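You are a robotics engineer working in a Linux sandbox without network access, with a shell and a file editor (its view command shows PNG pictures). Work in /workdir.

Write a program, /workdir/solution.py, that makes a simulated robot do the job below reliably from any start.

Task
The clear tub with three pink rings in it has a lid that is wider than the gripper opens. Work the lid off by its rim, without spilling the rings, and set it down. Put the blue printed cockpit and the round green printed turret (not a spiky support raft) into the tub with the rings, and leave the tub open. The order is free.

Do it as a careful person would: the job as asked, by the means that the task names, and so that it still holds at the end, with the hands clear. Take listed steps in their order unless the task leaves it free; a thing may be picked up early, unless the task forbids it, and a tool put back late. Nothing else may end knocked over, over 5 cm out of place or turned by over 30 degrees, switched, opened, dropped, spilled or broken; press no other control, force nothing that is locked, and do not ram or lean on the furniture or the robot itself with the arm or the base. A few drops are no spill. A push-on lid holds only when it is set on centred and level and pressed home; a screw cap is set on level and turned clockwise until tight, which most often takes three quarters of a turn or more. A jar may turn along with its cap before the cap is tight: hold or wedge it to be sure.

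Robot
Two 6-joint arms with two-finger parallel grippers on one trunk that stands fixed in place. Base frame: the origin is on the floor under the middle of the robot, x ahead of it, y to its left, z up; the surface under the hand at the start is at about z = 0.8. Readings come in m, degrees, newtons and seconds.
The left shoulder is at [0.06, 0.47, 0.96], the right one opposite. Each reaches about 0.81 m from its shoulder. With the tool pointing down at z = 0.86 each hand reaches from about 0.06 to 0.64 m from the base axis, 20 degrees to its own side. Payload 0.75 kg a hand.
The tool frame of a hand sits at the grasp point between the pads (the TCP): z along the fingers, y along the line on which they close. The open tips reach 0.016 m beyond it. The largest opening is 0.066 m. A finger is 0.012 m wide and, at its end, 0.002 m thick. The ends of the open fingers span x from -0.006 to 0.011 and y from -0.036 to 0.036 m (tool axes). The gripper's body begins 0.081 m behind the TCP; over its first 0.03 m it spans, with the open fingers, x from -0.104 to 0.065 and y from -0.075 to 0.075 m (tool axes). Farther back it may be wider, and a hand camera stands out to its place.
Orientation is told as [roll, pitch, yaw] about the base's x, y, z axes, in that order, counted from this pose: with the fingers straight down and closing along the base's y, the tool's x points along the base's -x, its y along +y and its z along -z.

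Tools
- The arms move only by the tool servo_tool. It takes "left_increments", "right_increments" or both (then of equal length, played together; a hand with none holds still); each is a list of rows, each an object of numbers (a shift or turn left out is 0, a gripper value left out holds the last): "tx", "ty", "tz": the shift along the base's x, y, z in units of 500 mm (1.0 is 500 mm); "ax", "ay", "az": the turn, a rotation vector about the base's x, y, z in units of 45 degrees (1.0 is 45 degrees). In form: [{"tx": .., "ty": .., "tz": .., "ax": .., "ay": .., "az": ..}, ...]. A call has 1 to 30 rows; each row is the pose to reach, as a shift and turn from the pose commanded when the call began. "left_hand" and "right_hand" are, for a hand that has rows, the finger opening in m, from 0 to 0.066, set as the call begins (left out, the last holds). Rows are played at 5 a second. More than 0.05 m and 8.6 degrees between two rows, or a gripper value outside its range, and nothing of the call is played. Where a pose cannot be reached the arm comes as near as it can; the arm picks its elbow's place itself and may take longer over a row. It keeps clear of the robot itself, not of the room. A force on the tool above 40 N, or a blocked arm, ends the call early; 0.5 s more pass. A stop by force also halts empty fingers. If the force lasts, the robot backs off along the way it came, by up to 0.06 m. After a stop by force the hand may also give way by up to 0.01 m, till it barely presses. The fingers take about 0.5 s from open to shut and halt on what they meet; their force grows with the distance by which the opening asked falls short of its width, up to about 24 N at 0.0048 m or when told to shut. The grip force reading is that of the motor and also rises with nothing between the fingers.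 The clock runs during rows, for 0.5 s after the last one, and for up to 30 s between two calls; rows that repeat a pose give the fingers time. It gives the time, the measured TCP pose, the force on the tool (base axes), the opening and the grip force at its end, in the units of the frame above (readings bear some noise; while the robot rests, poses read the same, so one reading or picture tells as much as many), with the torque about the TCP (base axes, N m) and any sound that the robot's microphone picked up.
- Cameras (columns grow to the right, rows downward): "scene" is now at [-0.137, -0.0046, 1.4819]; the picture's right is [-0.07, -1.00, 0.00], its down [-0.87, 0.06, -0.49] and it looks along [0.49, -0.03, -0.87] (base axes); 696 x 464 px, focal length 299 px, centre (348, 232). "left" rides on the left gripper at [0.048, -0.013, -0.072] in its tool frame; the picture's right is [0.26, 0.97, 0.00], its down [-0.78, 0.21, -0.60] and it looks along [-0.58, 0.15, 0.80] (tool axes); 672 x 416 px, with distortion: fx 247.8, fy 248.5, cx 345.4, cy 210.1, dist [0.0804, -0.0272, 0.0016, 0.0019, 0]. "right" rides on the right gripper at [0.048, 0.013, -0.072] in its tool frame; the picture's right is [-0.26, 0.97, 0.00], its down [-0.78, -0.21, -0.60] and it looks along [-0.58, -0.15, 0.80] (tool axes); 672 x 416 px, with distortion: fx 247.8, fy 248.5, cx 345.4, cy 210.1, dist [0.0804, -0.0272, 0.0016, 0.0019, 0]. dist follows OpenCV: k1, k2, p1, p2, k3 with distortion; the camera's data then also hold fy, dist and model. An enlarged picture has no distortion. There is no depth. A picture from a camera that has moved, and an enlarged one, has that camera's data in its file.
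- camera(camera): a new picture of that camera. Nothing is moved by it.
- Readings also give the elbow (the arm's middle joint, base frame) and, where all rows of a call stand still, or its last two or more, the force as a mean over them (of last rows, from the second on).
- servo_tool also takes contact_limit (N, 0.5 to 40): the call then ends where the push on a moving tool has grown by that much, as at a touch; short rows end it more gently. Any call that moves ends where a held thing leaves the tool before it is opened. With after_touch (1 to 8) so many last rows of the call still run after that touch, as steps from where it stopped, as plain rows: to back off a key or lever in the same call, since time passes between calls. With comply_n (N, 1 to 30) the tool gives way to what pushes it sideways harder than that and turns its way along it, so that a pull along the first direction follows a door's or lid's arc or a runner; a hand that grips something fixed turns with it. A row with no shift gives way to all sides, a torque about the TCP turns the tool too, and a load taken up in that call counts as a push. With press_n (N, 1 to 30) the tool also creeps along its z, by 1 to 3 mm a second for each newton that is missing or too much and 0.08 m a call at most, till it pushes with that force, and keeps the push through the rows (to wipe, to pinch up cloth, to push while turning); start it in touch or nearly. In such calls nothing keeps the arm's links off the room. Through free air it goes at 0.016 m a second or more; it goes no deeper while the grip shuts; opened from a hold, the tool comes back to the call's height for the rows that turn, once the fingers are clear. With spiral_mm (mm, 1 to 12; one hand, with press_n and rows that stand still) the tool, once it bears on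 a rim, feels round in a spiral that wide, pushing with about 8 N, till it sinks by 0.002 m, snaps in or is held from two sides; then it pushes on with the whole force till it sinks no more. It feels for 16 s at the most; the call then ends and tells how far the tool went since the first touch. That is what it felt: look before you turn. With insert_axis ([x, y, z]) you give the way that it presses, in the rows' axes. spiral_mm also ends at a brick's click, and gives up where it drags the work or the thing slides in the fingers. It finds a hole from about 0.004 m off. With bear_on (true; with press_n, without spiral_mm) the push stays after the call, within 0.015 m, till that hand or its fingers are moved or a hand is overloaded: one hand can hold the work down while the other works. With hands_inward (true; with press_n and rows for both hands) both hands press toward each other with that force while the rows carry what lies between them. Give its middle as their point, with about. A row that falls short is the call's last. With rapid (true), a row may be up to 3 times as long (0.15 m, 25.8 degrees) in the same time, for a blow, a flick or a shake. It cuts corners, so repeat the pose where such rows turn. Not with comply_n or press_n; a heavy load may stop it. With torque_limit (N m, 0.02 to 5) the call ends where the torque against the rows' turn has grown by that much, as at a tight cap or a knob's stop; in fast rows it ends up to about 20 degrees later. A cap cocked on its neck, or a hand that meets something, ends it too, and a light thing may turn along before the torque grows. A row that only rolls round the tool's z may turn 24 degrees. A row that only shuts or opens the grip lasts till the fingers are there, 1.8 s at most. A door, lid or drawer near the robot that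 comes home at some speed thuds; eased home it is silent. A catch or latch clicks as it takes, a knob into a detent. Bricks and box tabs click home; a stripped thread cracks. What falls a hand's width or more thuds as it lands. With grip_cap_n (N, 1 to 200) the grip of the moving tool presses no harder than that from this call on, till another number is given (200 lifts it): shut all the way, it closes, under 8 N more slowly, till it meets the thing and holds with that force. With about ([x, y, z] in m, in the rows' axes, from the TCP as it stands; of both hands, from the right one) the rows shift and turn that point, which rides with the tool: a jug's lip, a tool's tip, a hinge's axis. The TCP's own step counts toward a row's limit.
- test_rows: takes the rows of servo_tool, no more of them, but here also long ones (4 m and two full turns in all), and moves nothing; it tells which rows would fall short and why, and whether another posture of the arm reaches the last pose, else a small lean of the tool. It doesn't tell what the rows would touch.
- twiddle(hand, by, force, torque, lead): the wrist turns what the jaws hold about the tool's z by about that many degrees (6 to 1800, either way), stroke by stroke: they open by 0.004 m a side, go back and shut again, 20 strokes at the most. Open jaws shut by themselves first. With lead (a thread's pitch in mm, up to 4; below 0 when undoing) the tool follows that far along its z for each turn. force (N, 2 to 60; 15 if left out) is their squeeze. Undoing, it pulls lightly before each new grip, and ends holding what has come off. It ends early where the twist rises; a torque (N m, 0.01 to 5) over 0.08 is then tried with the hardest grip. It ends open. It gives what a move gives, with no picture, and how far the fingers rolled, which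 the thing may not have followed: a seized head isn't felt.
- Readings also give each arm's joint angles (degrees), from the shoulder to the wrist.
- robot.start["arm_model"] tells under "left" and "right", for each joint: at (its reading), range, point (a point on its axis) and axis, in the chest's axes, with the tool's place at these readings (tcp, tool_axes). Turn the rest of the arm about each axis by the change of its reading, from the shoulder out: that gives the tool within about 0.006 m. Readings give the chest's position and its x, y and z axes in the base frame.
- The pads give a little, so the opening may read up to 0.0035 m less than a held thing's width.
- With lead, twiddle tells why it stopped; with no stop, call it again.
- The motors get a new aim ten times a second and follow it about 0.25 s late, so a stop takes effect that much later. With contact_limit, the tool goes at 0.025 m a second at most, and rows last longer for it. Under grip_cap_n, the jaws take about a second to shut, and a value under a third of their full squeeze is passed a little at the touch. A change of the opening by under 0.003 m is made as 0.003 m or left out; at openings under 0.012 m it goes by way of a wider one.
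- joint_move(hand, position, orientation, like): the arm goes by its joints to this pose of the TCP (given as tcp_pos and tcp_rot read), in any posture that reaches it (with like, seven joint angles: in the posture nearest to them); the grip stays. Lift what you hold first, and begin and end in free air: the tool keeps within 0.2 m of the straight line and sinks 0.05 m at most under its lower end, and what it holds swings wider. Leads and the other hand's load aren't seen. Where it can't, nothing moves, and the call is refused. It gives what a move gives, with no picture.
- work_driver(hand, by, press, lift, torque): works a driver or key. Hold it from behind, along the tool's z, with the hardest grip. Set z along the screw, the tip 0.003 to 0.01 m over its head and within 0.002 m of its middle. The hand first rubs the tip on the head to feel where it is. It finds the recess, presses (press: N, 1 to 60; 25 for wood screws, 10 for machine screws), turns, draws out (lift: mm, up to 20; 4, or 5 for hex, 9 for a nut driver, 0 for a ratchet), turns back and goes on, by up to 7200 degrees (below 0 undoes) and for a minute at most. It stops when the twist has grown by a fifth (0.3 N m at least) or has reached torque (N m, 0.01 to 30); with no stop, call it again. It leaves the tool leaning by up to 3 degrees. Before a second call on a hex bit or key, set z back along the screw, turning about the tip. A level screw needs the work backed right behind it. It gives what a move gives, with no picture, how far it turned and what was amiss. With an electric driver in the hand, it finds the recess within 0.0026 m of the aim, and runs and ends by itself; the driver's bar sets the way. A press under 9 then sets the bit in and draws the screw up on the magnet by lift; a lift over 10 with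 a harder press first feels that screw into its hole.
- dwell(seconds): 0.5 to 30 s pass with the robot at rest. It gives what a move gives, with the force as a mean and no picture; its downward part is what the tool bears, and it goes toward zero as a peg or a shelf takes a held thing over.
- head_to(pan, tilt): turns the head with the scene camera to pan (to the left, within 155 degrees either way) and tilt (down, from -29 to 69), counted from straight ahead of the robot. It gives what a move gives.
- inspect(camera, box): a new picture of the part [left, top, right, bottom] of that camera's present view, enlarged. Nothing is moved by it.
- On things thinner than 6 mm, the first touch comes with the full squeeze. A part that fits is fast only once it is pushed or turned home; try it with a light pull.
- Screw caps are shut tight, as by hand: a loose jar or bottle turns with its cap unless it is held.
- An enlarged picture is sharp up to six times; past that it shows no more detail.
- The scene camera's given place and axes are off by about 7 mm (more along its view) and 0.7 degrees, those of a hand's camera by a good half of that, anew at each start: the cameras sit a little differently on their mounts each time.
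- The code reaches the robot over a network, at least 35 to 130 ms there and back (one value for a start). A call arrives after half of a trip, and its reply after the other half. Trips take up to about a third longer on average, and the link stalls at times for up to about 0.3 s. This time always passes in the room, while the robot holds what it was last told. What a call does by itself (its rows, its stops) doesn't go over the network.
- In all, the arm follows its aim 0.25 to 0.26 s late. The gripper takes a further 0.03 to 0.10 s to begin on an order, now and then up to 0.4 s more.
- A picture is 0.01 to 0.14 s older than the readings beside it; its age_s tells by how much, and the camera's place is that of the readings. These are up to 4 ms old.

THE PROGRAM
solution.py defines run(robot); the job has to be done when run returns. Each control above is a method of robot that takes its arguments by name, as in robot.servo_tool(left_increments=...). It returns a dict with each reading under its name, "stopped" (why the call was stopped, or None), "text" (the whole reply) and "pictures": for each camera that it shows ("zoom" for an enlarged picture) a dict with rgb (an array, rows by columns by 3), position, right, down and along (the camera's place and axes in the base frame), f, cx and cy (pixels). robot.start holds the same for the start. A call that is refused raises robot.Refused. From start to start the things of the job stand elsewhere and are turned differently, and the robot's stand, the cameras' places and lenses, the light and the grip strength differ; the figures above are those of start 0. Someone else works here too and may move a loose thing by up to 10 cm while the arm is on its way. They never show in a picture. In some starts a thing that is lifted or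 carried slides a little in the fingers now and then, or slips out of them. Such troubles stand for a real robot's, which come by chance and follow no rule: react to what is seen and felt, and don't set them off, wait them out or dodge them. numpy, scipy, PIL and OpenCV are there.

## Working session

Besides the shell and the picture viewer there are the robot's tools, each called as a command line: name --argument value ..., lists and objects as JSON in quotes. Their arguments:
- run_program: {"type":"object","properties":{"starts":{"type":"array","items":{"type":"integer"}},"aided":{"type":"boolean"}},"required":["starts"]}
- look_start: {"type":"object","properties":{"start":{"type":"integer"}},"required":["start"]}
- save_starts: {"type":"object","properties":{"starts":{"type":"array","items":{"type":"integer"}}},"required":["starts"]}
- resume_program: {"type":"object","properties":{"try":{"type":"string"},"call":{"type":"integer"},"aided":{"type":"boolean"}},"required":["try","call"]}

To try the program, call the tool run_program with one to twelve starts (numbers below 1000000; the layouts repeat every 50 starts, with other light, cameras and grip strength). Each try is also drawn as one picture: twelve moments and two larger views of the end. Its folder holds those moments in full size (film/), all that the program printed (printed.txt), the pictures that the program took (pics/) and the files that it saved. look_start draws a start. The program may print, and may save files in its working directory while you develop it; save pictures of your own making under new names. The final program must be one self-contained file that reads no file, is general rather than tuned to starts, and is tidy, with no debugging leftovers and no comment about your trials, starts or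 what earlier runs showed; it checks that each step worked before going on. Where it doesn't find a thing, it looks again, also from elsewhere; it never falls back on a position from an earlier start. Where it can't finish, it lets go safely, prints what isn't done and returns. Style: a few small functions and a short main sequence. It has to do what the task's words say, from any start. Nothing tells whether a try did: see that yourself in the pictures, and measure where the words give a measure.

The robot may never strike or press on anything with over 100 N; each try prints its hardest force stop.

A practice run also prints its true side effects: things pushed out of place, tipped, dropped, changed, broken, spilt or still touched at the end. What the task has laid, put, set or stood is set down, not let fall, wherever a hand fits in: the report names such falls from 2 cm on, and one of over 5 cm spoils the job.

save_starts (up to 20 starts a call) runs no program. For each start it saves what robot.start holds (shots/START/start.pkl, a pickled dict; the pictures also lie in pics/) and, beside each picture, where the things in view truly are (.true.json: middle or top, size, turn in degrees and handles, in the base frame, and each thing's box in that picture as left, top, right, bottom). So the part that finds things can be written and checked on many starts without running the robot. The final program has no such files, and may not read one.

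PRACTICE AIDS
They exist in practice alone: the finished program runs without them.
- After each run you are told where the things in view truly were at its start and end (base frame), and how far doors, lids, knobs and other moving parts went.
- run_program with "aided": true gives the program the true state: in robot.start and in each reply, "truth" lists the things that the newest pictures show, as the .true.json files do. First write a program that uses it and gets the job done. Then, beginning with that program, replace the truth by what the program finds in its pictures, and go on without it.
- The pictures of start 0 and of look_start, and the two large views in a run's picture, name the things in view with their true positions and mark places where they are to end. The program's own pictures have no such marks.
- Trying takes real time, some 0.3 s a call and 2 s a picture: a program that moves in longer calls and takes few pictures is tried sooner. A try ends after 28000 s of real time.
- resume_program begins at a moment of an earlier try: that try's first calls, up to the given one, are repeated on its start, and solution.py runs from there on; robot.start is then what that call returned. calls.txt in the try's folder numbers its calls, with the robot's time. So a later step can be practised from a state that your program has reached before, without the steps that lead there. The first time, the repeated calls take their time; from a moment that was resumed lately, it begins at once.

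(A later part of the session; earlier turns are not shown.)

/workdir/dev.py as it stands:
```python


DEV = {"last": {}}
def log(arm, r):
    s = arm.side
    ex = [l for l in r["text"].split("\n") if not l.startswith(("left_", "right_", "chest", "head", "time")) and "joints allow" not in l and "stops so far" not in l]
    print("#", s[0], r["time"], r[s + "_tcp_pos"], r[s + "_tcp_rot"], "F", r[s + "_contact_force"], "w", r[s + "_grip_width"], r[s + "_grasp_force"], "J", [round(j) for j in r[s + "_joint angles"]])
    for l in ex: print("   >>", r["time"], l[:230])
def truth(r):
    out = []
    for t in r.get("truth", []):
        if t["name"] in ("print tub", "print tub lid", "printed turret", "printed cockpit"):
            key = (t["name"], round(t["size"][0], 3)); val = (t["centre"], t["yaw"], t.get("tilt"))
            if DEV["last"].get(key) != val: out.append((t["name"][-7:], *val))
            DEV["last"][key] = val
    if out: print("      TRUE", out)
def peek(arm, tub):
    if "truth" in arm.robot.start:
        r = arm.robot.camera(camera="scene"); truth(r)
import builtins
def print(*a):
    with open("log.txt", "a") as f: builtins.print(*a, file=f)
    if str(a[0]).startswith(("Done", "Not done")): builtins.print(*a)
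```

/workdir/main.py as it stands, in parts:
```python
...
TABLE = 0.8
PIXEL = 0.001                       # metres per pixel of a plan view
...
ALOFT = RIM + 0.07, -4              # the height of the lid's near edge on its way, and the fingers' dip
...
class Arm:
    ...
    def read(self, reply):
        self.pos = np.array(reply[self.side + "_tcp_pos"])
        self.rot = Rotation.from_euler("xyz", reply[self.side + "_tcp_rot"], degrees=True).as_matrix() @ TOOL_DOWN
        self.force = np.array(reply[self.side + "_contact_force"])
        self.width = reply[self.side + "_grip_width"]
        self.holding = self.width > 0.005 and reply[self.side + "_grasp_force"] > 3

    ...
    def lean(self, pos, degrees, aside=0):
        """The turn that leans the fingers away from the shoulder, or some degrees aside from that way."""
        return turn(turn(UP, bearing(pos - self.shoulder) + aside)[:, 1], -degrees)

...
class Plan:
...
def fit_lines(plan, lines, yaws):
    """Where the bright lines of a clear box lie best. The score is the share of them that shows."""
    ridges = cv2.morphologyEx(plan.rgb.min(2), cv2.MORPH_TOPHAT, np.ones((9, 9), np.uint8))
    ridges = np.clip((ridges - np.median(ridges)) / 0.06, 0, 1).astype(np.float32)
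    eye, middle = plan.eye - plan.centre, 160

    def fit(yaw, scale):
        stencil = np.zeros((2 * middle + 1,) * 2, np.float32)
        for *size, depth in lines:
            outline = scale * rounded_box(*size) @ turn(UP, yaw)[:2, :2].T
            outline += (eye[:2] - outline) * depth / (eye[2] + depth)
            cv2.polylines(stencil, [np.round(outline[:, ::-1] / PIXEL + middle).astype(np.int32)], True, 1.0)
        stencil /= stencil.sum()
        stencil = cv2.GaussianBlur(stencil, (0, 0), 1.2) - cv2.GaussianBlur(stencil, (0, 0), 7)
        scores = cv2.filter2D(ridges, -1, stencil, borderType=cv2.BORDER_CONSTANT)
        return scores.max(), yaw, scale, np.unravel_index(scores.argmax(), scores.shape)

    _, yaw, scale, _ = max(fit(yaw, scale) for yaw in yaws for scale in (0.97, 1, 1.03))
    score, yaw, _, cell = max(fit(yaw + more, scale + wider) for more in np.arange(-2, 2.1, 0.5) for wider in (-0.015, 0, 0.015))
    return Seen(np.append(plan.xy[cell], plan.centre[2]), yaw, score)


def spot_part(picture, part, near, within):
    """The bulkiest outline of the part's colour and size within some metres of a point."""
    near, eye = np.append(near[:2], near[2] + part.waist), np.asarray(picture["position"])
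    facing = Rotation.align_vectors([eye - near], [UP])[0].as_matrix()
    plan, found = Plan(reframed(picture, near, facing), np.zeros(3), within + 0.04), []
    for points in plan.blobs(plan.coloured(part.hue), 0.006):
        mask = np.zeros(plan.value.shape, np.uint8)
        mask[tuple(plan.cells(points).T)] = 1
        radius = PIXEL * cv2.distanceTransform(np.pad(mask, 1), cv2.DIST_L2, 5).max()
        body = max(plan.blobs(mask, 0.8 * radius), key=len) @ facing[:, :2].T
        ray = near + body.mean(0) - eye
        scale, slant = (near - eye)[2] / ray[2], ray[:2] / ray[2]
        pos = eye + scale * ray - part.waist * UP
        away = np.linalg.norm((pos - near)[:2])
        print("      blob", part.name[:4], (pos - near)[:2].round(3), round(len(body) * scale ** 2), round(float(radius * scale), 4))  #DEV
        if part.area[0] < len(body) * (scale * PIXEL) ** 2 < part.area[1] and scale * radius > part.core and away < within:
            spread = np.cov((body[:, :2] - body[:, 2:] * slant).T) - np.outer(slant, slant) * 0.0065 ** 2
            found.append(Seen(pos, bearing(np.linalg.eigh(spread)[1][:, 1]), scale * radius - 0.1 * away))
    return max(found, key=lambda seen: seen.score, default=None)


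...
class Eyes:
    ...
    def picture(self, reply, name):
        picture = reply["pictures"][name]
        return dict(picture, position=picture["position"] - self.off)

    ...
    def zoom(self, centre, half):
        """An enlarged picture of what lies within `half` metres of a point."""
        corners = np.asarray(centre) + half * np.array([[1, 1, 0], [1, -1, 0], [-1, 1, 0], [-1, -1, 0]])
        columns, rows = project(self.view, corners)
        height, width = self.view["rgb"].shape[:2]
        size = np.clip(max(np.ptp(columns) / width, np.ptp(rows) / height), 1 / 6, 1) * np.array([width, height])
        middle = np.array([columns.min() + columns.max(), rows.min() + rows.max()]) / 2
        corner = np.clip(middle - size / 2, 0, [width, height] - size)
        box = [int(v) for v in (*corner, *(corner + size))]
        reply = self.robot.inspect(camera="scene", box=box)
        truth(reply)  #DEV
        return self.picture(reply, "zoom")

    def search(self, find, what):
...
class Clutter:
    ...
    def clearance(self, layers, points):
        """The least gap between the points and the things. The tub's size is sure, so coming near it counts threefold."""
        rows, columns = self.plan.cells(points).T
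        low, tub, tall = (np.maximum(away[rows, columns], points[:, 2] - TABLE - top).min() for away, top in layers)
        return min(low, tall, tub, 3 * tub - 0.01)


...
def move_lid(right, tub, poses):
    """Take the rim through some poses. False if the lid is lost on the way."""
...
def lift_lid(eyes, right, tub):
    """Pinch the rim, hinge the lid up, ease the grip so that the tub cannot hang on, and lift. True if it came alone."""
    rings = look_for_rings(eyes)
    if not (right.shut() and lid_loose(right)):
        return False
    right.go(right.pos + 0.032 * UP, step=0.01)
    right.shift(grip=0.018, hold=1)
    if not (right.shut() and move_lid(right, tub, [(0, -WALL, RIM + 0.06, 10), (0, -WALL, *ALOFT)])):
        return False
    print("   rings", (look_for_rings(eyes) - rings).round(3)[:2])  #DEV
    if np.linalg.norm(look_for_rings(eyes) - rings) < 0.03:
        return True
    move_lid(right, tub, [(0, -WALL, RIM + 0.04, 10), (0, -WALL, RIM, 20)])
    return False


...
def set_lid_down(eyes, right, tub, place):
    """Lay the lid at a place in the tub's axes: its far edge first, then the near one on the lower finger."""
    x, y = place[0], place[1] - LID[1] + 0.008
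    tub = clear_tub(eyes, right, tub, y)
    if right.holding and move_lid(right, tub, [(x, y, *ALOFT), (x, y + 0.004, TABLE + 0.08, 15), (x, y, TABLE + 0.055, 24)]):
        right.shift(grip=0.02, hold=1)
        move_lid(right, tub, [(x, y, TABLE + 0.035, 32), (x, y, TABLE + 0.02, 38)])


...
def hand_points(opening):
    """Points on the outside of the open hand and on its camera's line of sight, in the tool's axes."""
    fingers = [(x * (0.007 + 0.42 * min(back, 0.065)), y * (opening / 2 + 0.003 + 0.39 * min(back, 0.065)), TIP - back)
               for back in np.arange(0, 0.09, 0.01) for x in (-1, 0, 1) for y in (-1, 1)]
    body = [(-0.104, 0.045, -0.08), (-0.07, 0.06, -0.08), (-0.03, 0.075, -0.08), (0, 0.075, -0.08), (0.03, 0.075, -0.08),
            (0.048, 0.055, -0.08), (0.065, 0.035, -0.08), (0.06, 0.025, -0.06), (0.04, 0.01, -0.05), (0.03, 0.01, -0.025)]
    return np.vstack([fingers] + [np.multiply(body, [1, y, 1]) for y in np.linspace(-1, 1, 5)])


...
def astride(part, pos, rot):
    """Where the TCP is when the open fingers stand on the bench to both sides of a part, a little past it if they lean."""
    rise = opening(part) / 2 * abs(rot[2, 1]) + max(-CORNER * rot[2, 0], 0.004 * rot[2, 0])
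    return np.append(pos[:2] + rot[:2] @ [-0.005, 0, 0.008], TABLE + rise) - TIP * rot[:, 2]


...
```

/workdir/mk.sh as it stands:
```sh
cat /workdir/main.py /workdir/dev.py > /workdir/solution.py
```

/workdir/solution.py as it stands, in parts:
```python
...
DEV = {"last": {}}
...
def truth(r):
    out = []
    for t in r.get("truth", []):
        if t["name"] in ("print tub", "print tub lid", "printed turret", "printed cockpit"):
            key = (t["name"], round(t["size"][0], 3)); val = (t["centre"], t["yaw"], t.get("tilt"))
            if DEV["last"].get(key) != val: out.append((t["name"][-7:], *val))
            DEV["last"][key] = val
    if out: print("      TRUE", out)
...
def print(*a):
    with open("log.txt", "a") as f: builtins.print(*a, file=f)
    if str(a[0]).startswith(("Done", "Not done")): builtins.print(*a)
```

```bash
cd /workdir; cp main.py main_042.py; python - <<'E'
s=open('main.py').read()
def rep(a,b):
    global s
    assert s.count(a)==1,(s.count(a),a)
    s=s.replace(a,b)
rep("""    score, yaw, _, cell = max(fit(yaw + more, scale + wider) for more in np.arange(-2, 2.1, 0.5) for wider in (-0.015, 0, 0.015))
""","""    score, yaw, _, cell = max(fit(yaw + more, scale + wider)
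                              for more in np.arange(-2, 2.1, 0.5) for wider in (-0.015, 0, 0.015))
""")
rep("""        if part.area[0] < len(body) * (scale * PIXEL) ** 2 < part.area[1] and scale * radius > part.core and away < within:
""","""        area = len(body) * (scale * PIXEL) ** 2
        if part.area[0] < area < part.area[1] and scale * radius > part.core and away < within:
""")
rep('''"""The least gap between the points and the things. The tub's size is sure, so coming near it counts threefold."""''',
    '''"""The least gap between the points and the things. Coming very near the tub counts threefold."""''')
rep("""    if right.holding and move_lid(right, tub, [(x, y, *ALOFT), (x, y + 0.004, TABLE + 0.08, 15), (x, y, TABLE + 0.055, 24)]):
""","""    descent = [(x, y, *ALOFT), (x, y + 0.004, TABLE + 0.08, 15), (x, y, TABLE + 0.055, 24)]
    if right.holding and move_lid(right, tub, descent):
""")
rep('''"""Pinch the rim, hinge the lid up, ease the grip so that the tub cannot hang on, and lift. True if it came alone."""''',
    '''"""Pinch the rim, hinge the lid up, ease the grip to let the tub drop off it, and lift. True if it came alone."""''')
rep("""    body = [(-0.104, 0.045, -0.08), (-0.07, 0.06, -0.08), (-0.03, 0.075, -0.08), (0, 0.075, -0.08), (0.03, 0.075, -0.08),
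            (0.048, 0.055, -0.08), (0.065, 0.035, -0.08), (0.06, 0.025, -0.06), (0.04, 0.01, -0.05), (0.03, 0.01, -0.025)]
""","""    body = [(-0.104, 0.045, -0.08), (-0.07, 0.06, -0.08), (-0.03, 0.075, -0.08), (0, 0.075, -0.08),
            (0.03, 0.075, -0.08), (0.048, 0.055, -0.08), (0.065, 0.035, -0.08), (0.06, 0.025, -0.06),
            (0.04, 0.01, -0.05), (0.03, 0.01, -0.025)]
""")
rep('''"""Where the TCP is when the open fingers stand on the bench to both sides of a part, a little past it if they lean."""''',
    '''"""Where the TCP is when the open fingers stand on the bench astride a part, a little past it if they lean."""''')
rep("""        reply = self.robot.inspect(camera="scene", box=box)
        truth(reply)  #DEV
        return self.picture(reply, "zoom")
""","""        reply = self.robot.inspect(camera="scene", box=box)
        truth(reply)  #DEV
        return self.picture(reply, "zoom")
""")
s=s.replace("ease the grip to let the tub drop off it","ease the grip so the tub cannot hang on")
open('main.py','w').write(s)
E
cat > clean.sh <<'E'
grep -v '#DEV' /workdir/main.py > /workdir/solution.py
E
chmod +x clean.sh; ./clean.sh; awk 'length>120{print NR": "length}' solution.py; wc solution.py; grep -n -i -E 'print\(|truth|peek|log\(|open\(|DEV|trial|start ' solution.py; python - <<'E'
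import ast,re
src=open('/workdir/solution.py').read()
t=ast.parse(src)
names=set()
for n in ast.walk(t):
    if isinstance(n,(ast.FunctionDef,ast.ClassDef)): names.add(n.name)
for n in t.body:
    if isinstance(n,ast.Assign):
        for x in ast.walk(n.targets[0]):
            if isinstance(x,ast.Name): names.add(x.id)
    if isinstance(n,(ast.Import,ast.ImportFrom)):
        for a in n.names: names.add(a.asname or a.name)
print([n for n in names if len(re.findall(r'\b'+n+r'\b',src))<2])
# unused args / locals
for f in ast.walk(t):
    if isinstance(f,ast.FunctionDef):
        loads={x.id for x in ast.walk(f) if isinstance(x,ast.Name) and isinstance(x.ctx,ast.Load)}
        st={x.id for x in ast.walk(f) if isinstance(x,ast.Name) and isinstance(x.ctx,ast.Store)}|{a.arg for a in f.args.args}
        u=st-loads-{'_','self'}
        if u: print(f.name,u)
print(sorted(((f.end_lineno-f.lineno+1,f.name) for f in ast.walk(t) if isinstance(f,ast.FunctionDef)),reverse=True)[:8])
E
```

```text
  890  5406 41598 solution.py
887:        print("Done: the lid is off and set down, and the cockpit and the turret are in the tub.")
889:        print(f"Not done: {'; '.join(undone)} ({trouble}).")
[]
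[(25, 'load_tub'), (21, 'pry_lid'), (21, 'fit_lines'), (20, 'pick'), (19, 'spot_part'), (19, 'home_in'), (17, 'run'), (17, 'grasps')]
```

run_program --starts '[30,31,32,33,34,35,36,37,38,39]'

```text
start 30: the program ran to its end; ended at 225 s after 193 calls; force stops 0; side effects: none; picture: runs/043_start30/film.png
truly, at the start (base frame, m): print tub middle [0.33, -0.2, 0.836], turned -90.0 degrees; printed cockpit middle [0.389, -0.028, 0.812], turned 70.0 degrees; printed turret middle [0.494, 0.03, 0.814], turned -76.0 degrees; print tub lid middle [0.33, -0.2, 0.87], turned -90.0 degrees; printed collar middle [0.293, -0.253, 0.825], turned -91.0 degrees; printed collar middle [0.293, -0.201, 0.825], turned -91.0 degrees; printed collar middle [0.294, -0.149, 0.825], turned -91.0 degrees; support raft middle [0.485, 0.105, 0.81], turned -110.0 degrees; turret print middle [0.59, 0.032, 0.921], turned -90.0 degrees; cockpit print middle [0.59, -0.03, 0.918], turned -90.0 degrees; printed hull middle [0.55, -0.33, 0.815], turned -90.0 degrees; support raft middle [0.485, -0.425, 0.812], turned -50.0 degrees; loaded build plate middle [0.59, 0.0, 0.856], turned -90.0 degrees; plastic scraper middle [0.548, -0.159, 0.803], turned -15.0 degrees; printed cockpit middle [0.57, 0.21, 0.814], turned -70.0 degrees; sanding block middle [0.654, -0.22, 0.815], turned -90.0 degrees
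truly, at the end (base frame, m): print tub middle [0.326, -0.198, 0.836], turned -90.0 degrees; printed cockpit middle [0.352, -0.229, 0.815], turned 97.0 degrees; printed turret middle [0.334, -0.167, 0.817], turned -124.0 degrees; print tub lid middle [0.337, -0.452, 0.805], turned -89.0 degrees; printed collar middle [0.289, -0.254, 0.825], turned -91.0 degrees; support raft middle [0.485, -0.425, 0.812], turned -50.0 degrees; printed collar middle [0.289, -0.202, 0.825], turned -91.0 degrees; masking tape middle [0.49, -0.575, 0.809], turned -90.0 degrees; printed collar middle [0.52, 0.56, 0.813], turned -50.0 degrees; beaker middle [0.59, -0.5, 0.845], turned -90.0 degrees; printed collar middle [0.29, -0.15, 0.825], turned -91.0 degrees; printed hull middle [0.55, -0.33, 0.815], turned -90.0 degrees; sponge middle [0.51, -0.66, 0.816]; support raft middle [0.61, 0.4, 0.808], turned -25.0 degrees; curing chamber door middle [0.694, 0.546, 0.948], turned to 0.0 degrees (shut 0.0, open 115.0)
truly, parts that move: curing chamber door turns from 0 (shut) to 115 (open) degrees: 0 at the start, 0 to 0 on the way, 0 at the end; kitchen scale tare button slides from 0 (shut) to 2 (open) mm: -0 at the start, -0 to -0 on the way, -0 at the end; stirrer knob turns from 0 (shut) to 180 (open) degrees: 0 at the start, 0 to 0 on the way, 0 at the end
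Done: the lid is off and set down, and the cockpit and the turret are in the tub.

start 31: the program ran to its end; ended at 343 s after 292 calls; force stops 0; side effects: none; picture: runs/043_start31/film.png
truly, at the start (base frame, m): print tub middle [0.43, -0.1, 0.836], turned -90.0 degrees; printed cockpit middle [0.437, 0.245, 0.812], turned 52.0 degrees; printed turret middle [0.493, 0.179, 0.814], turned 169.0 degrees; print tub lid middle [0.43, -0.1, 0.87], turned -90.0 degrees; printed collar middle [0.393, -0.153, 0.825], turned -91.0 degrees; printed collar middle [0.393, -0.101, 0.825], turned -91.0 degrees; printed collar middle [0.394, -0.049, 0.825], turned -91.0 degrees; support raft middle [0.585, 0.205, 0.81], turned -110.0 degrees; turret print middle [0.69, 0.132, 0.921], turned -90.0 degrees; cockpit print middle [0.69, 0.07, 0.918], turned -90.0 degrees; loaded build plate middle [0.69, 0.1, 0.856], turned -90.0 degrees; support raft middle [0.585, -0.325, 0.812], turned -50.0 degrees; printed cockpit middle [0.67, 0.31, 0.814], turned -70.0 degrees; printed hull middle [0.65, -0.23, 0.815], turned -90.0 degrees; steel parts tray middle [0.67, 0.35, 0.81], turned -88.0 degrees; plastic scraper middle [0.648, -0.059, 0.803], turned -15.0 degrees
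truly, at the end (base frame, m): print tub middle [0.429, -0.102, 0.836], turned -89.0 degrees; printed cockpit middle [0.457, -0.127, 0.815], turned 94.0 degrees; printed turret middle [0.452, -0.077, 0.817], turned 166.0 degrees; print tub lid middle [0.438, -0.348, 0.805], turned -89.0 degrees; printed collar middle [0.393, -0.157, 0.825], turned -90.0 degrees; masking tape middle [0.59, -0.475, 0.809], turned -90.0 degrees; support raft middle [0.585, -0.325, 0.812], turned -50.0 degrees; sponge middle [0.61, -0.56, 0.816]; printed collar middle [0.393, -0.105, 0.825], turned -90.0 degrees
truly, parts that move: kitchen scale tare button slides from 0 (shut) to 2 (open) mm: -0 at the start, -0 to -0 on the way, -0 at the end; stirrer knob turns from 0 (shut) to 180 (open) degrees: 0 at the start, 0 to 0 on the way, 0 at the end
Done: the lid is off and set down, and the cockpit and the turret are in the tub.

start 32: the program ran to its end; ended at 313 s after 263 calls; force stops 0; side effects: none; picture: runs/043_start32/film.png
truly, at the start (base frame, m): print tub middle [0.38, -0.15, 0.836], turned -90.0 degrees; printed cockpit middle [0.414, 0.004, 0.812], turned -52.0 degrees; printed turret middle [0.513, 0.02, 0.814], turned -98.0 degrees; print tub lid middle [0.38, -0.15, 0.87], turned -90.0 degrees; printed collar middle [0.343, -0.203, 0.825], turned -91.0 degrees; printed collar middle [0.343, -0.151, 0.825], turned -91.0 degrees; printed collar middle [0.344, -0.099, 0.825], turned -91.0 degrees; support raft middle [0.535, -0.375, 0.812], turned -50.0 degrees; printed hull middle [0.6, -0.28, 0.815], turned -90.0 degrees; support raft middle [0.535, 0.155, 0.81], turned -110.0 degrees; beaker middle [0.64, -0.45, 0.845], turned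 -90.0 degrees; cockpit print middle [0.64, 0.02, 0.918], turned -90.0 degrees; turret print middle [0.64, 0.082, 0.921], turned -90.0 degrees; masking tape middle [0.54, -0.525, 0.809], turned -90.0 degrees; plastic scraper middle [0.598, -0.11, 0.803], turned -15.0 degrees; loaded build plate middle [0.64, 0.05, 0.856], turned -90.0 degrees
truly, at the end (base frame, m): print tub middle [0.383, -0.151, 0.836], turned -90.0 degrees; printed cockpit middle [0.408, -0.177, 0.815], turned -93.0 degrees; printed turret middle [0.409, -0.121, 0.817], turned 150.0 degrees; print tub lid middle [0.382, -0.397, 0.805], turned -91.0 degrees; printed collar middle [0.346, -0.205, 0.825], turned -91.0 degrees; support raft middle [0.535, -0.375, 0.812], turned -50.0 degrees; masking tape middle [0.54, -0.525, 0.809], turned -90.0 degrees; printed collar middle [0.347, -0.152, 0.825], turned -91.0 degrees; sponge middle [0.56, -0.61, 0.816]; printed collar middle [0.57, 0.61, 0.813], turned -50.0 degrees; beaker middle [0.64, -0.45, 0.845], turned -90.0 degrees; printed collar middle [0.347, -0.1, 0.825], turned -91.0 degrees; printed hull middle [0.6, -0.28, 0.815], turned -90.0 degrees
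truly, parts that move: kitchen scale tare button slides from 0 (shut) to 2 (open) mm: -0 at the start, -0 to -0 on the way, -0 at the end; stirrer knob turns from 0 (shut) to 180 (open) degrees: 0 at the start, 0 to 0 on the way, 0 at the end
Done: the lid is off and set down, and the cockpit and the turret are in the tub.

start 33: the program ran to its end; ended at 814 s after 663 calls; force stops 0; side effects: none; picture: runs/043_start33/film.png
truly, at the start (base frame, m): print tub middle [0.43, -0.15, 0.836], turned -90.0 degrees; printed cockpit middle [0.391, 0.086, 0.812], turned -115.0 degrees; printed turret middle [0.496, 0.221, 0.814], turned 33.0 degrees; print tub lid middle [0.43, -0.15, 0.87], turned -90.0 degrees; printed collar middle [0.393, -0.203, 0.825], turned -91.0 degrees; printed collar middle [0.393, -0.151, 0.825], turned -91.0 degrees; printed collar middle [0.394, -0.099, 0.825], turned -91.0 degrees; support raft middle [0.585, 0.155, 0.81], turned -110.0 degrees; turret print middle [0.69, 0.082, 0.921], turned -90.0 degrees; cockpit print middle [0.69, 0.02, 0.918], turned -90.0 degrees; support raft middle [0.585, -0.375, 0.812], turned -50.0 degrees; loaded build plate middle [0.69, 0.05, 0.856], turned -90.0 degrees
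truly, at the end (base frame, m): print tub middle [0.478, -0.168, 0.836], turned -96.0 degrees; printed cockpit middle [0.504, -0.144, 0.815], turned -95.0 degrees; printed turret middle [0.499, -0.196, 0.817], turned 11.0 degrees; print tub lid middle [0.432, -0.403, 0.805], turned -96.0 degrees; printed collar middle [0.439, -0.219, 0.825], turned -100.0 degrees; support raft middle [0.585, -0.375, 0.812], turned -50.0 degrees; masking tape middle [0.59, -0.525, 0.809], turned -90.0 degrees; printed collar middle [0.446, -0.16, 0.825], turned -97.0 degrees
truly, parts that move: kitchen scale tare button slides from 0 (shut) to 2 (open) mm: -0 at the start, -0 to -0 on the way, -0 at the end; stirrer knob turns from 0 (shut) to 180 (open) degrees: 0 at the start, 0 to 0 on the way, 0 at the end
Done: the lid is off and set down, and the cockpit and the turret are in the tub.

start 34: the program ran to its end; ended at 313 s after 251 calls; force stops 0; side effects: none; picture: runs/043_start34/film.png
truly, at the start (base frame, m): print tub middle [0.33, -0.15, 0.836], turned -90.0 degrees; printed cockpit middle [0.36, 0.231, 0.812], turned 86.0 degrees; printed turret middle [0.428, 0.151, 0.814], turned 5.0 degrees; print tub lid middle [0.33, -0.15, 0.87], turned -90.0 degrees; printed collar middle [0.294, -0.099, 0.825], turned -91.0 degrees; printed collar middle [0.293, -0.151, 0.825], turned -91.0 degrees; printed collar middle [0.293, -0.203, 0.825], turned -91.0 degrees; support raft middle [0.485, 0.155, 0.81], turned -110.0 degrees; turret print middle [0.59, 0.082, 0.921], turned -90.0 degrees; cockpit print middle [0.59, 0.02, 0.918], turned -90.0 degrees; loaded build plate middle [0.59, 0.05, 0.856], turned -90.0 degrees; plastic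 scraper middle [0.548, -0.109, 0.803], turned -15.0 degrees; printed hull middle [0.55, -0.28, 0.815], turned -90.0 degrees; support raft middle [0.485, -0.375, 0.812], turned -50.0 degrees; printed cockpit middle [0.57, 0.26, 0.814], turned -70.0 degrees
truly, at the end (base frame, m): print tub middle [0.33, -0.153, 0.836], turned -89.0 degrees; printed cockpit middle [0.355, -0.184, 0.815], turned 94.0 degrees; printed turret middle [0.354, -0.129, 0.817], turned 5.0 degrees; print tub lid middle [0.339, -0.399, 0.805], turned -88.0 degrees; support raft middle [0.485, -0.375, 0.812], turned -50.0 degrees; masking tape middle [0.49, -0.525, 0.809], turned -90.0 degrees; printed collar middle [0.293, -0.207, 0.825], turned -90.0 degrees; sponge middle [0.51, -0.61, 0.816]; beaker middle [0.59, -0.45, 0.845], turned -90.0 degrees; printed collar middle [0.52, 0.61, 0.813], turned -50.0 degrees; printed collar middle [0.293, -0.155, 0.825], turned -90.0 degrees; printed hull middle [0.55, -0.28, 0.815], turned -90.0 degrees; support raft middle [0.61, 0.45, 0.808], turned -25.0 degrees; steel parts tray middle [0.57, 0.3, 0.81], turned -88.0 degrees; printed collar middle [0.294, -0.103, 0.825], turned -90.0 degrees; printed cockpit middle [0.57, 0.26, 0.814], turned -70.0 degrees
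truly, parts that move: kitchen scale tare button slides from 0 (shut) to 2 (open) mm: -0 at the start, -0 to -0 on the way, -0 at the end; stirrer knob turns from 0 (shut) to 180 (open) degrees: 0 at the start, 0 to 0 on the way, 0 at the end
Done: the lid is off and set down, and the cockpit and the turret are in the tub.

start 35: the program ran to its end; ended at 217 s after 185 calls; force stops 0; side effects: none; picture: runs/043_start35/film.png
truly, at the start (base frame, m): print tub middle [0.38, -0.2, 0.836], turned -90.0 degrees; printed cockpit middle [0.304, -0.051, 0.812], turned 61.0 degrees; printed turret middle [0.495, -0.039, 0.814], turned 161.0 degrees; print tub lid middle [0.38, -0.2, 0.87], turned -90.0 degrees; printed collar middle [0.343, -0.253, 0.825], turned -91.0 degrees; printed collar middle [0.344, -0.149, 0.825], turned -91.0 degrees; printed collar middle [0.343, -0.201, 0.825], turned -91.0 degrees; support raft middle [0.535, 0.105, 0.81], turned -110.0 degrees; support raft middle [0.535, -0.425, 0.812], turned -50.0 degrees; turret print middle [0.64, 0.032, 0.921], turned -90.0 degrees; cockpit print middle [0.64, -0.03, 0.918], turned -90.0 degrees; printed hull middle [0.6, -0.33, 0.815], turned -90.0 degrees; loaded build plate middle [0.64, 0.0, 0.856], turned -90.0 degrees; plastic scraper middle [0.598, -0.16, 0.803], turned -15.0 degrees; beaker middle [0.64, -0.5, 0.845], turned -90.0 degrees; masking tape middle [0.54, -0.575, 0.809], turned -90.0 degrees
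truly, at the end (base frame, m): print tub middle [0.379, -0.206, 0.836], turned -91.0 degrees; printed cockpit middle [0.4, -0.235, 0.815], turned 94.0 degrees; printed turret middle [0.4, -0.18, 0.817], turned 101.0 degrees; print tub lid middle [0.376, -0.452, 0.805], turned -91.0 degrees; printed collar middle [0.34, -0.258, 0.825], turned -92.0 degrees; printed collar middle [0.343, -0.206, 0.825], turned -92.0 degrees; support raft middle [0.535, -0.425, 0.812], turned -50.0 degrees; printed collar middle [0.345, -0.154, 0.825], turned -92.0 degrees; masking tape middle [0.54, -0.575, 0.809], turned -90.0 degrees; printed collar middle [0.57, 0.56, 0.813], turned -50.0 degrees; printed hull middle [0.6, -0.33, 0.815], turned -90.0 degrees; beaker middle [0.64, -0.5, 0.845], turned -90.0 degrees; sponge middle [0.56, -0.66, 0.816]
truly, parts that move: kitchen scale tare button slides from 0 (shut) to 2 (open) mm: -0 at the start, -0 to -0 on the way, -0 at the end; stirrer knob turns from 0 (shut) to 180 (open) degrees: 0 at the start, 0 to 0 on the way, 0 at the end
Done: the lid is off and set down, and the cockpit and the turret are in the tub.

start 36: the program ran to its end; ended at 339 s after 284 calls; force stops 0; side effects: none; picture: runs/043_start36/film.png
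truly, at the start (base frame, m): print tub middle [0.38, -0.15, 0.836], turned -90.0 degrees; printed cockpit middle [0.371, 0.059, 0.812], turned 36.0 degrees; printed turret middle [0.45, 0.16, 0.814], turned -72.0 degrees; print tub lid middle [0.38, -0.15, 0.87], turned -90.0 degrees; printed collar middle [0.343, -0.151, 0.825], turned -91.0 degrees; printed collar middle [0.343, -0.203, 0.825], turned -91.0 degrees; printed collar middle [0.344, -0.099, 0.825], turned -91.0 degrees; support raft middle [0.535, 0.155, 0.81], turned -110.0 degrees; turret print middle [0.64, 0.082, 0.921], turned -90.0 degrees; cockpit print middle [0.64, 0.02, 0.918], turned -90.0 degrees; loaded build plate middle [0.64, 0.05, 0.856], turned -90.0 degrees; plastic scraper middle [0.598, -0.109, 0.803], turned -15.0 degrees; printed cockpit middle [0.62, 0.26, 0.814], turned -70.0 degrees; printed hull middle [0.6, -0.28, 0.815], turned -90.0 degrees; support raft middle [0.535, -0.375, 0.812], turned -50.0 degrees; steel parts tray middle [0.62, 0.3, 0.81], turned -88.0 degrees
truly, at the end (base frame, m): print tub middle [0.389, -0.164, 0.836], turned -92.0 degrees; printed cockpit middle [0.419, -0.186, 0.815], turned 92.0 degrees; printed turret middle [0.418, -0.138, 0.817], turned -112.0 degrees; print tub lid middle [0.38, -0.443, 0.805], turned -92.0 degrees; printed collar middle [0.35, -0.213, 0.825], turned -93.0 degrees; support raft middle [0.535, -0.375, 0.812], turned -50.0 degrees; masking tape middle [0.54, -0.525, 0.809], turned -90.0 degrees; printed collar middle [0.353, -0.162, 0.825], turned -93.0 degrees; sponge middle [0.56, -0.61, 0.816]; printed collar middle [0.57, 0.61, 0.813], turned -50.0 degrees; printed collar middle [0.355, -0.11, 0.825],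 turned -93.0 degrees; beaker middle [0.64, -0.45, 0.845], turned -90.0 degrees; printed hull middle [0.6, -0.28, 0.815], turned -90.0 degrees
truly, parts that move: kitchen scale tare button slides from 0 (shut) to 2 (open) mm: -0 at the start, -0 to -0 on the way, -0 at the end; stirrer knob turns from 0 (shut) to 180 (open) degrees: 0 at the start, 0 to 0 on the way, 0 at the end
Done: the lid is off and set down, and the cockpit and the turret are in the tub.

start 37: the program ran to its end; ended at 589 s after 513 calls; force stops 4, the hardest at 40 N; side effects: none; picture: runs/043_start37/film.png
truly, at the start (base frame, m): print tub middle [0.38, -0.15, 0.836], turned -90.0 degrees; printed cockpit middle [0.353, 0.086, 0.812], turned -159.0 degrees; printed turret middle [0.56, 0.059, 0.814], turned 158.0 degrees; print tub lid middle [0.38, -0.15, 0.87], turned -90.0 degrees; printed collar middle [0.343, -0.151, 0.825], turned -91.0 degrees; printed collar middle [0.343, -0.203, 0.825], turned -91.0 degrees; printed collar middle [0.344, -0.099, 0.825], turned -91.0 degrees; support raft middle [0.535, 0.155, 0.81], turned -110.0 degrees; support raft middle [0.535, -0.375, 0.812], turned -50.0 degrees; plastic scraper middle [0.598, -0.11, 0.803], turned -15.0 degrees; printed hull middle [0.6, -0.28, 0.815], turned -90.0 degrees; turret print middle [0.64, 0.082, 0.921], turned -90.0 degrees; cockpit print middle [0.64, 0.02, 0.918], turned -90.0 degrees; loaded build plate middle [0.64, 0.05, 0.856], turned -90.0 degrees
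truly, at the end (base frame, m): print tub middle [0.377, -0.154, 0.836], turned -91.0 degrees; printed cockpit middle [0.405, -0.175, 0.815], turned -84.0 degrees; printed turret middle [0.391, -0.127, 0.817], turned 63.0 degrees; print tub lid middle [0.384, -0.4, 0.805], turned -92.0 degrees; printed collar middle [0.339, -0.207, 0.825], turned -91.0 degrees; support raft middle [0.535, -0.375, 0.812], turned -50.0 degrees; masking tape middle [0.54, -0.525, 0.809], turned -90.0 degrees; printed collar middle [0.341, -0.155, 0.825], turned -92.0 degrees; sponge middle [0.56, -0.61, 0.816]; printed collar middle [0.57, 0.61, 0.813], turned -50.0 degrees; beaker middle [0.64, -0.45, 0.845], turned -90.0 degrees; printed collar middle [0.342, -0.103, 0.825], turned -92.0 degrees; printed hull middle [0.6, -0.28, 0.815], turned -90.0 degrees
truly, parts that move: kitchen scale tare button slides from 0 (shut) to 2 (open) mm: -0 at the start, -0 to -0 on the way, -0 at the end; stirrer knob turns from 0 (shut) to 180 (open) degrees: 0 at the start, 0 to 0 on the way, 0 at the end
Done: the lid is off and set down, and the cockpit and the turret are in the tub.

start 38: the program ran to its end; ended at 305 s after 254 calls; force stops 0; side effects: none; picture: runs/043_start38/film.png
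truly, at the start (base frame, m): print tub middle [0.38, -0.15, 0.836], turned -90.0 degrees; printed cockpit middle [0.341, 0.237, 0.812], turned -119.0 degrees; printed turret middle [0.508, 0.083, 0.814], turned 34.0 degrees; print tub lid middle [0.38, -0.15, 0.87], turned -90.0 degrees; printed collar middle [0.343, -0.151, 0.825], turned -91.0 degrees; printed collar middle [0.344, -0.099, 0.825], turned -91.0 degrees; printed collar middle [0.343, -0.203, 0.825], turned -91.0 degrees; support raft middle [0.535, 0.155, 0.81], turned -110.0 degrees; turret print middle [0.64, 0.082, 0.921], turned -90.0 degrees; cockpit print middle [0.64, 0.02, 0.918], turned -90.0 degrees; loaded build plate middle [0.64, 0.05, 0.856], turned -90.0 degrees; plastic scraper middle [0.598, -0.11, 0.803], turned -15.0 degrees; printed hull middle [0.6, -0.28, 0.815], turned -90.0 degrees; support raft middle [0.535, -0.375, 0.812], turned -50.0 degrees; printed cockpit middle [0.62, 0.26, 0.814], turned -70.0 degrees; steel parts tray middle [0.62, 0.3, 0.81], turned -88.0 degrees
truly, at the end (base frame, m): print tub middle [0.375, -0.148, 0.836], turned -91.0 degrees; printed cockpit middle [0.403, -0.181, 0.815], turned -86.0 degrees; printed turret middle [0.404, -0.124, 0.817], turned -128.0 degrees; print tub lid middle [0.392, -0.396, 0.805], turned -91.0 degrees; printed collar middle [0.336, -0.202, 0.825], turned -93.0 degrees; support raft middle [0.535, -0.375, 0.812], turned -50.0 degrees; masking tape middle [0.54, -0.525, 0.809], turned -90.0 degrees; printed collar middle [0.339, -0.151, 0.825], turned -92.0 degrees; sponge middle [0.56, -0.61, 0.816]; printed collar middle [0.57, 0.61, 0.813], turned -50.0 degrees; beaker middle [0.64, -0.45, 0.845], turned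 -90.0 degrees; printed collar middle [0.341, -0.099, 0.825], turned -92.0 degrees
truly, parts that move: kitchen scale tare button slides from 0 (shut) to 2 (open) mm: -0 at the start, -0 to -0 on the way, -0 at the end; stirrer knob turns from 0 (shut) to 180 (open) degrees: 0 at the start, 0 to 0 on the way, 0 at the end
Done: the lid is off and set down, and the cockpit and the turret are in the tub.

start 39: the program ran to its end; ended at 292 s after 233 calls; force stops 0; side effects: none; picture: runs/043_start39/film.png
truly, at the start (base frame, m): print tub middle [0.33, -0.2, 0.836], turned -90.0 degrees; printed cockpit middle [0.303, 0.196, 0.812], turned -174.0 degrees; printed turret middle [0.393, -0.045, 0.814], turned -103.0 degrees; print tub lid middle [0.33, -0.2, 0.87], turned -90.0 degrees; printed collar middle [0.293, -0.253, 0.825], turned -91.0 degrees; printed collar middle [0.293, -0.201, 0.825], turned -91.0 degrees; printed collar middle [0.294, -0.149, 0.825], turned -91.0 degrees; support raft middle [0.485, 0.105, 0.81], turned -110.0 degrees; turret print middle [0.59, 0.032, 0.921], turned -90.0 degrees; cockpit print middle [0.59, -0.03, 0.918], turned -90.0 degrees; loaded build plate middle [0.59, 0.0, 0.856], turned -90.0 degrees; printed hull middle [0.55, -0.33, 0.815], turned -90.0 degrees; support raft middle [0.485, -0.425, 0.812], turned -50.0 degrees; plastic scraper middle [0.548, -0.16, 0.803], turned -15.0 degrees; printed cockpit middle [0.57, 0.21, 0.814], turned -70.0 degrees; sanding block middle [0.654, -0.22, 0.815], turned -90.0 degrees
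truly, at the end (base frame, m): print tub middle [0.327, -0.203, 0.836], turned -90.0 degrees; printed cockpit middle [0.346, -0.173, 0.815], turned 97.0 degrees; printed turret middle [0.339, -0.238, 0.817], turned -21.0 degrees; print tub lid middle [0.342, -0.448, 0.805], turned -90.0 degrees; printed collar middle [0.29, -0.256, 0.825], turned -91.0 degrees; support raft middle [0.485, -0.425, 0.812], turned -50.0 degrees; printed collar middle [0.291, -0.204, 0.825], turned -92.0 degrees; masking tape middle [0.49, -0.575, 0.809], turned -90.0 degrees; printed collar middle [0.52, 0.56, 0.813], turned -50.0 degrees; beaker middle [0.59, -0.5, 0.845], turned -90.0 degrees; printed collar middle [0.291, -0.152, 0.825], turned -91.0 degrees; printed hull middle [0.55, -0.33, 0.815], turned -90.0 degrees; sponge middle [0.51, -0.66, 0.816]; support raft middle [0.61, 0.4, 0.808], turned -25.0 degrees; curing chamber door middle [0.694, 0.545, 0.948], turned to 0.0 degrees (shut 0.0, open 115.0)
truly, parts that move: curing chamber door turns from 0 (shut) to 115 (open) degrees: 0 at the start, 0 to 0 on the way, 0 at the end; kitchen scale tare button slides from 0 (shut) to 2 (open) mm: -0 at the start, -0 to -0 on the way, -0 at the end; stirrer knob turns from 0 (shut) to 180 (open) degrees: 0 at the start, 0 to 0 on the way, 0 at the end
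Done: the lid is off and set down, and the cockpit and the turret are in the tub.
```

View /workdir/runs/043_start33/film.png

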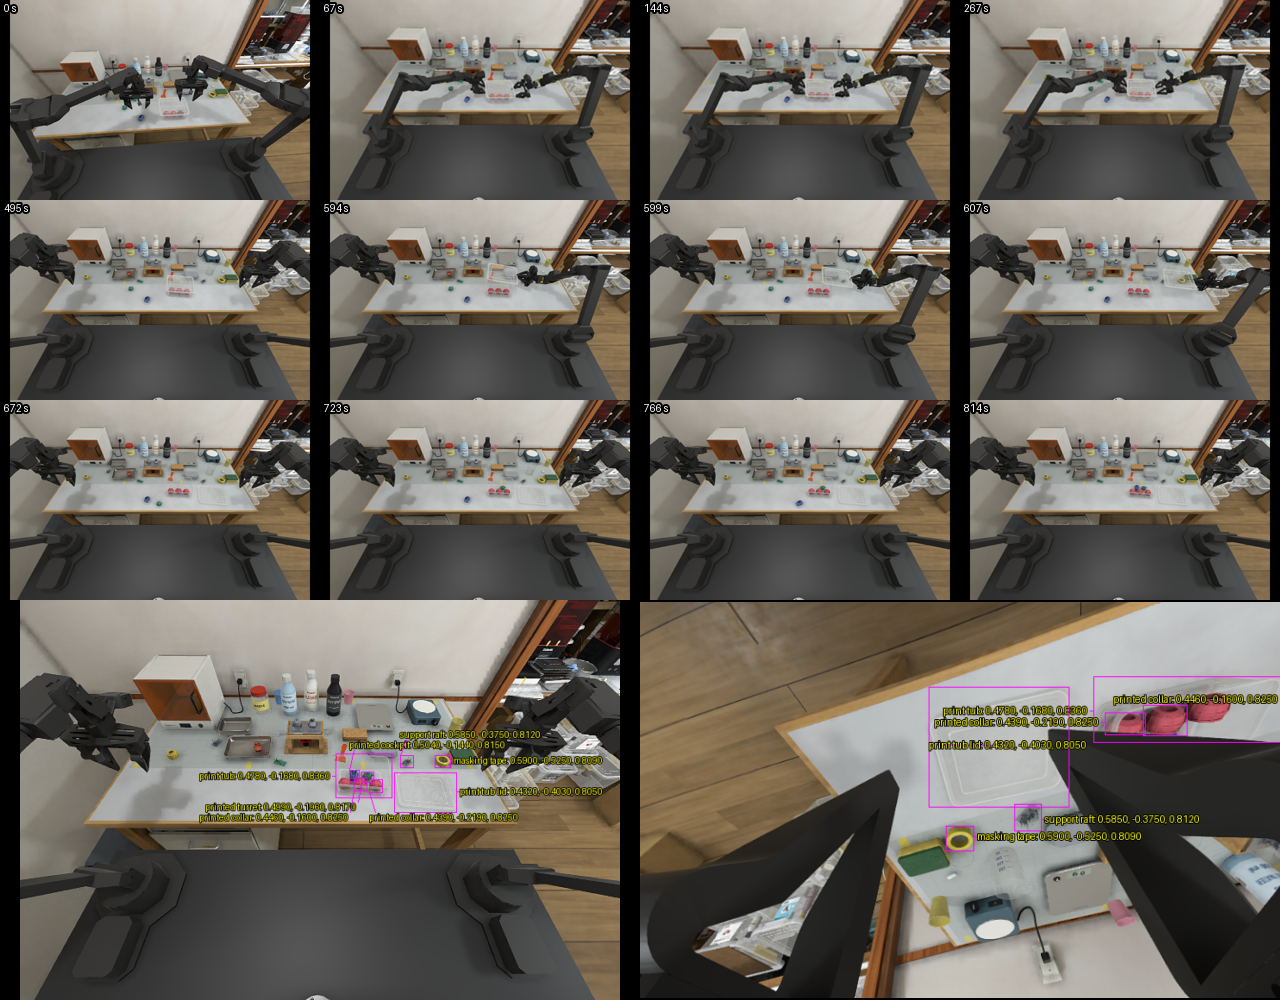

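```bash
cd /workdir; ls runs/043_start33; wc -l runs/043_start33/calls.txt; head -c 1500 runs/043_start33/calls.txt; ls runs/043_start33/pics | wc -l; ls runs/043_start33/pics | head -20
```

```text
calls.txt
film
film.png
pics
printed.txt
solution.py
663 runs/043_start33/calls.txt
1 1.3 s head_to
2 1.3 s camera
3 4.1 s servo_tool
4 6.3 s servo_tool
5 6.6 s camera
6 6.9 s inspect
7 13.3 s servo_tool
8 14.5 s servo_tool
9 17.9 s servo_tool
10 18.9 s servo_tool
11 19.0 s inspect
12 22.2 s servo_tool
13 23.0 s servo_tool
14 26.6 s servo_tool
15 27.4 s servo_tool
16 28.2 s servo_tool
17 29.0 s servo_tool
18 32.6 s servo_tool
19 32.7 s inspect
20 32.8 s inspect
21 36.2 s servo_tool
22 37.4 s servo_tool
23 38.4 s servo_tool
24 39.2 s servo_tool
25 40.4 s servo_tool
26 41.4 s servo_tool
27 41.4 s inspect
28 43.8 s inspect
29 46.6 s servo_tool
30 47.3 s servo_tool
31 48.3 s servo_tool
32 49.0 s servo_tool
33 49.8 s servo_tool
34 50.6 s servo_tool
35 51.4 s servo_tool
36 52.2 s servo_tool
37 53.0 s servo_tool
38 54.0 s servo_tool
39 54.8 s servo_tool
40 55.6 s servo_tool
41 56.4 s servo_tool
42 57.1 s servo_tool
43 57.9 s servo_tool
44 61.1 s servo_tool
45 61.9 s servo_tool
46 62.8 s servo_tool
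47 63.6 s servo_tool
48 64.4 s servo_tool
49 65.2 s servo_tool
50 66.0 s servo_tool
51 66.8 s servo_tool
52 66.8 s inspect
53 69.8 s servo_tool
54 70.8 s servo_tool
55 71.8 s servo_tool
56 72.8 s servo_tool
57 73.8 s servo_tool
58 74.8 s servo_tool
59 75.7 s servo_tool
60 76.7 s servo_tool
61 77.7 s servo_tool
62 78.7 s servo_tool
63 79.7 s servo_tool
64 81.1 s servo_tool
65 82.5 s servo_tool
66 83.2 s servo_tool
67 84.2 s servo_tool
68 85.0 s servo_tool
69 85.8 s servo_tool
70 89.0 s servo_tool
71 89.8 s servo_tool
72 90.6 s servo_tool
73 91.3 s servo_tool
74 92.1 s serv230
000_left.json
000_left.png
000_right.json
000_right.png
000_scene.json
000_scene.png
002_scene.json
002_scene.png
005_scene.json
005_scene.png
006_zoom.json
006_zoom.png
013_zoom.json
013_zoom.png
023_zoom.json
023_zoom.png
024_zoom.json
024_zoom.png
032_zoom.json
032_zoom.png
```

```bash
cd /workdir; cp solution.py solution_043.py; ./mk.sh
```

```text
(no output)
```

run_program --starts '[33,36,37]' --aided true

```text
start 33: the program ran to its end; ended at 1026 s after 748 calls; force stops 0; side effects: none; picture: runs/044_start33/film.png
truly, at the start (base frame, m): print tub middle [0.43, -0.15, 0.836], turned -90.0 degrees; printed cockpit middle [0.391, 0.086, 0.812], turned -115.0 degrees; printed turret middle [0.496, 0.221, 0.814], turned 33.0 degrees; print tub lid middle [0.43, -0.15, 0.87], turned -90.0 degrees; printed collar middle [0.393, -0.203, 0.825], turned -91.0 degrees; printed collar middle [0.393, -0.151, 0.825], turned -91.0 degrees; printed collar middle [0.394, -0.099, 0.825], turned -91.0 degrees; support raft middle [0.585, 0.155, 0.81], turned -110.0 degrees; turret print middle [0.69, 0.082, 0.921], turned -90.0 degrees; cockpit print middle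 [0.69, 0.02, 0.918], turned -90.0 degrees; support raft middle [0.585, -0.375, 0.812], turned -50.0 degrees; loaded build plate middle [0.69, 0.05, 0.856], turned -90.0 degrees
truly, at the end (base frame, m): print tub middle [0.504, -0.145, 0.836], turned -100.0 degrees; printed cockpit middle [0.391, 0.086, 0.812], turned -115.0 degrees; printed turret middle [0.496, 0.221, 0.814], turned 33.0 degrees; support raft middle [0.585, -0.375, 0.812], turned -50.0 degrees; masking tape middle [0.59, -0.525, 0.809], turned -90.0 degrees; print tub lid middle [0.504, -0.144, 0.869], turned -101.0 degrees; printed collar middle [0.547, -0.205, 0.825], turned -100.0 degrees
truly, parts that move: kitchen scale tare button slides from 0 (shut) to 2 (open) mm: -0 at the start, -0 to -0 on the way, -0 at the end
Not done: taking the lid off and setting it down; putting the cockpit and the turret into the tub (the lid is still on the tub).

start 36: the program ran to its end; ended at 410 s after 317 calls; force stops 0; side effects: none; picture: runs/044_start36/film.png
truly, at the start (base frame, m): print tub middle [0.38, -0.15, 0.836], turned -90.0 degrees; printed cockpit middle [0.371, 0.059, 0.812], turned 36.0 degrees; printed turret middle [0.45, 0.16, 0.814], turned -72.0 degrees; print tub lid middle [0.38, -0.15, 0.87], turned -90.0 degrees; printed collar middle [0.343, -0.151, 0.825], turned -91.0 degrees; printed collar middle [0.343, -0.203, 0.825], turned -91.0 degrees; printed collar middle [0.344, -0.099, 0.825], turned -91.0 degrees; support raft middle [0.535, 0.155, 0.81], turned -110.0 degrees; turret print middle [0.64, 0.082, 0.921], turned -90.0 degrees; cockpit print middle [0.64, 0.02, 0.918], turned -90.0 degrees; loaded build plate middle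 [0.64, 0.05, 0.856], turned -90.0 degrees; plastic scraper middle [0.598, -0.109, 0.803], turned -15.0 degrees; printed cockpit middle [0.62, 0.26, 0.814], turned -70.0 degrees; printed hull middle [0.6, -0.28, 0.815], turned -90.0 degrees; support raft middle [0.535, -0.375, 0.812], turned -50.0 degrees; steel parts tray middle [0.62, 0.3, 0.81], turned -88.0 degrees
truly, at the end (base frame, m): print tub middle [0.382, -0.159, 0.836], turned -89.0 degrees; printed cockpit middle [0.41, -0.183, 0.815], turned 93.0 degrees; printed turret middle [0.401, -0.121, 0.817], turned 155.0 degrees; print tub lid middle [0.389, -0.399, 0.805], turned -89.0 degrees; printed collar middle [0.346, -0.211, 0.825], turned -90.0 degrees; support raft middle [0.535, -0.375, 0.812], turned -50.0 degrees; masking tape middle [0.54, -0.525, 0.809], turned -90.0 degrees; printed collar middle [0.345, -0.158, 0.825], turned -91.0 degrees; sponge middle [0.56, -0.61, 0.816]; printed collar middle [0.57, 0.61, 0.813], turned -50.0 degrees; printed collar middle [0.345, -0.107, 0.825], turned -91.0 degrees; beaker middle [0.64, -0.45, 0.845], turned -90.0 degrees; printed hull middle [0.6, -0.28, 0.815], turned -90.0 degrees
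truly, parts that move: kitchen scale tare button slides from 0 (shut) to 2 (open) mm: -0 at the start, -0 to -0 on the way, -0 at the end; stirrer knob turns from 0 (shut) to 180 (open) degrees: 0 at the start, 0 to 0 on the way, 0 at the end
Done: the lid is off and set down, and the cockpit and the turret are in the tub.

start 37: the program ran to its end; ended at 376 s after 291 calls; force stops 0; side effects: none; picture: runs/044_start37/film.png
truly, at the start (base frame, m): print tub middle [0.38, -0.15, 0.836], turned -90.0 degrees; printed cockpit middle [0.353, 0.086, 0.812], turned -159.0 degrees; printed turret middle [0.56, 0.059, 0.814], turned 158.0 degrees; print tub lid middle [0.38, -0.15, 0.87], turned -90.0 degrees; printed collar middle [0.343, -0.151, 0.825], turned -91.0 degrees; printed collar middle [0.343, -0.203, 0.825], turned -91.0 degrees; printed collar middle [0.344, -0.099, 0.825], turned -91.0 degrees; support raft middle [0.535, 0.155, 0.81], turned -110.0 degrees; support raft middle [0.535, -0.375, 0.812], turned -50.0 degrees; plastic scraper middle [0.598, -0.11, 0.803], turned -15.0 degrees; printed hull middle [0.6, -0.28, 0.815], turned -90.0 degrees; turret print middle [0.64, 0.082, 0.921], turned -90.0 degrees; cockpit print middle [0.64, 0.02, 0.918], turned -90.0 degrees; loaded build plate middle [0.64, 0.05, 0.856], turned -90.0 degrees
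truly, at the end (base frame, m): print tub middle [0.374, -0.16, 0.836], turned -89.0 degrees; printed cockpit middle [0.399, -0.183, 0.815], turned -84.0 degrees; printed turret middle [0.396, -0.133, 0.817], turned 163.0 degrees; print tub lid middle [0.386, -0.401, 0.805], turned -90.0 degrees; printed collar middle [0.338, -0.214, 0.825], turned -90.0 degrees; support raft middle [0.535, -0.375, 0.812], turned -50.0 degrees; masking tape middle [0.54, -0.525, 0.809], turned -90.0 degrees; printed collar middle [0.338, -0.162, 0.825], turned -90.0 degrees; sponge middle [0.56, -0.61, 0.816]; printed collar middle [0.57, 0.61, 0.813], turned -50.0 degrees; printed collar middle [0.338, -0.11, 0.825], turned -90.0 degrees; beaker middle [0.64, -0.45, 0.845], turned -90.0 degrees; printed hull middle [0.6, -0.28, 0.815], turned -90.0 degrees
truly, parts that move: kitchen scale tare button slides from 0 (shut) to 2 (open) mm: -0 at the start, -0 to -0 on the way, -0 at the end; stirrer knob turns from 0 (shut) to 180 (open) degrees: 0 at the start, 0 to 0 on the way, 0 at the end
Done: the lid is off and set down, and the cockpit and the turret are in the tub.
```

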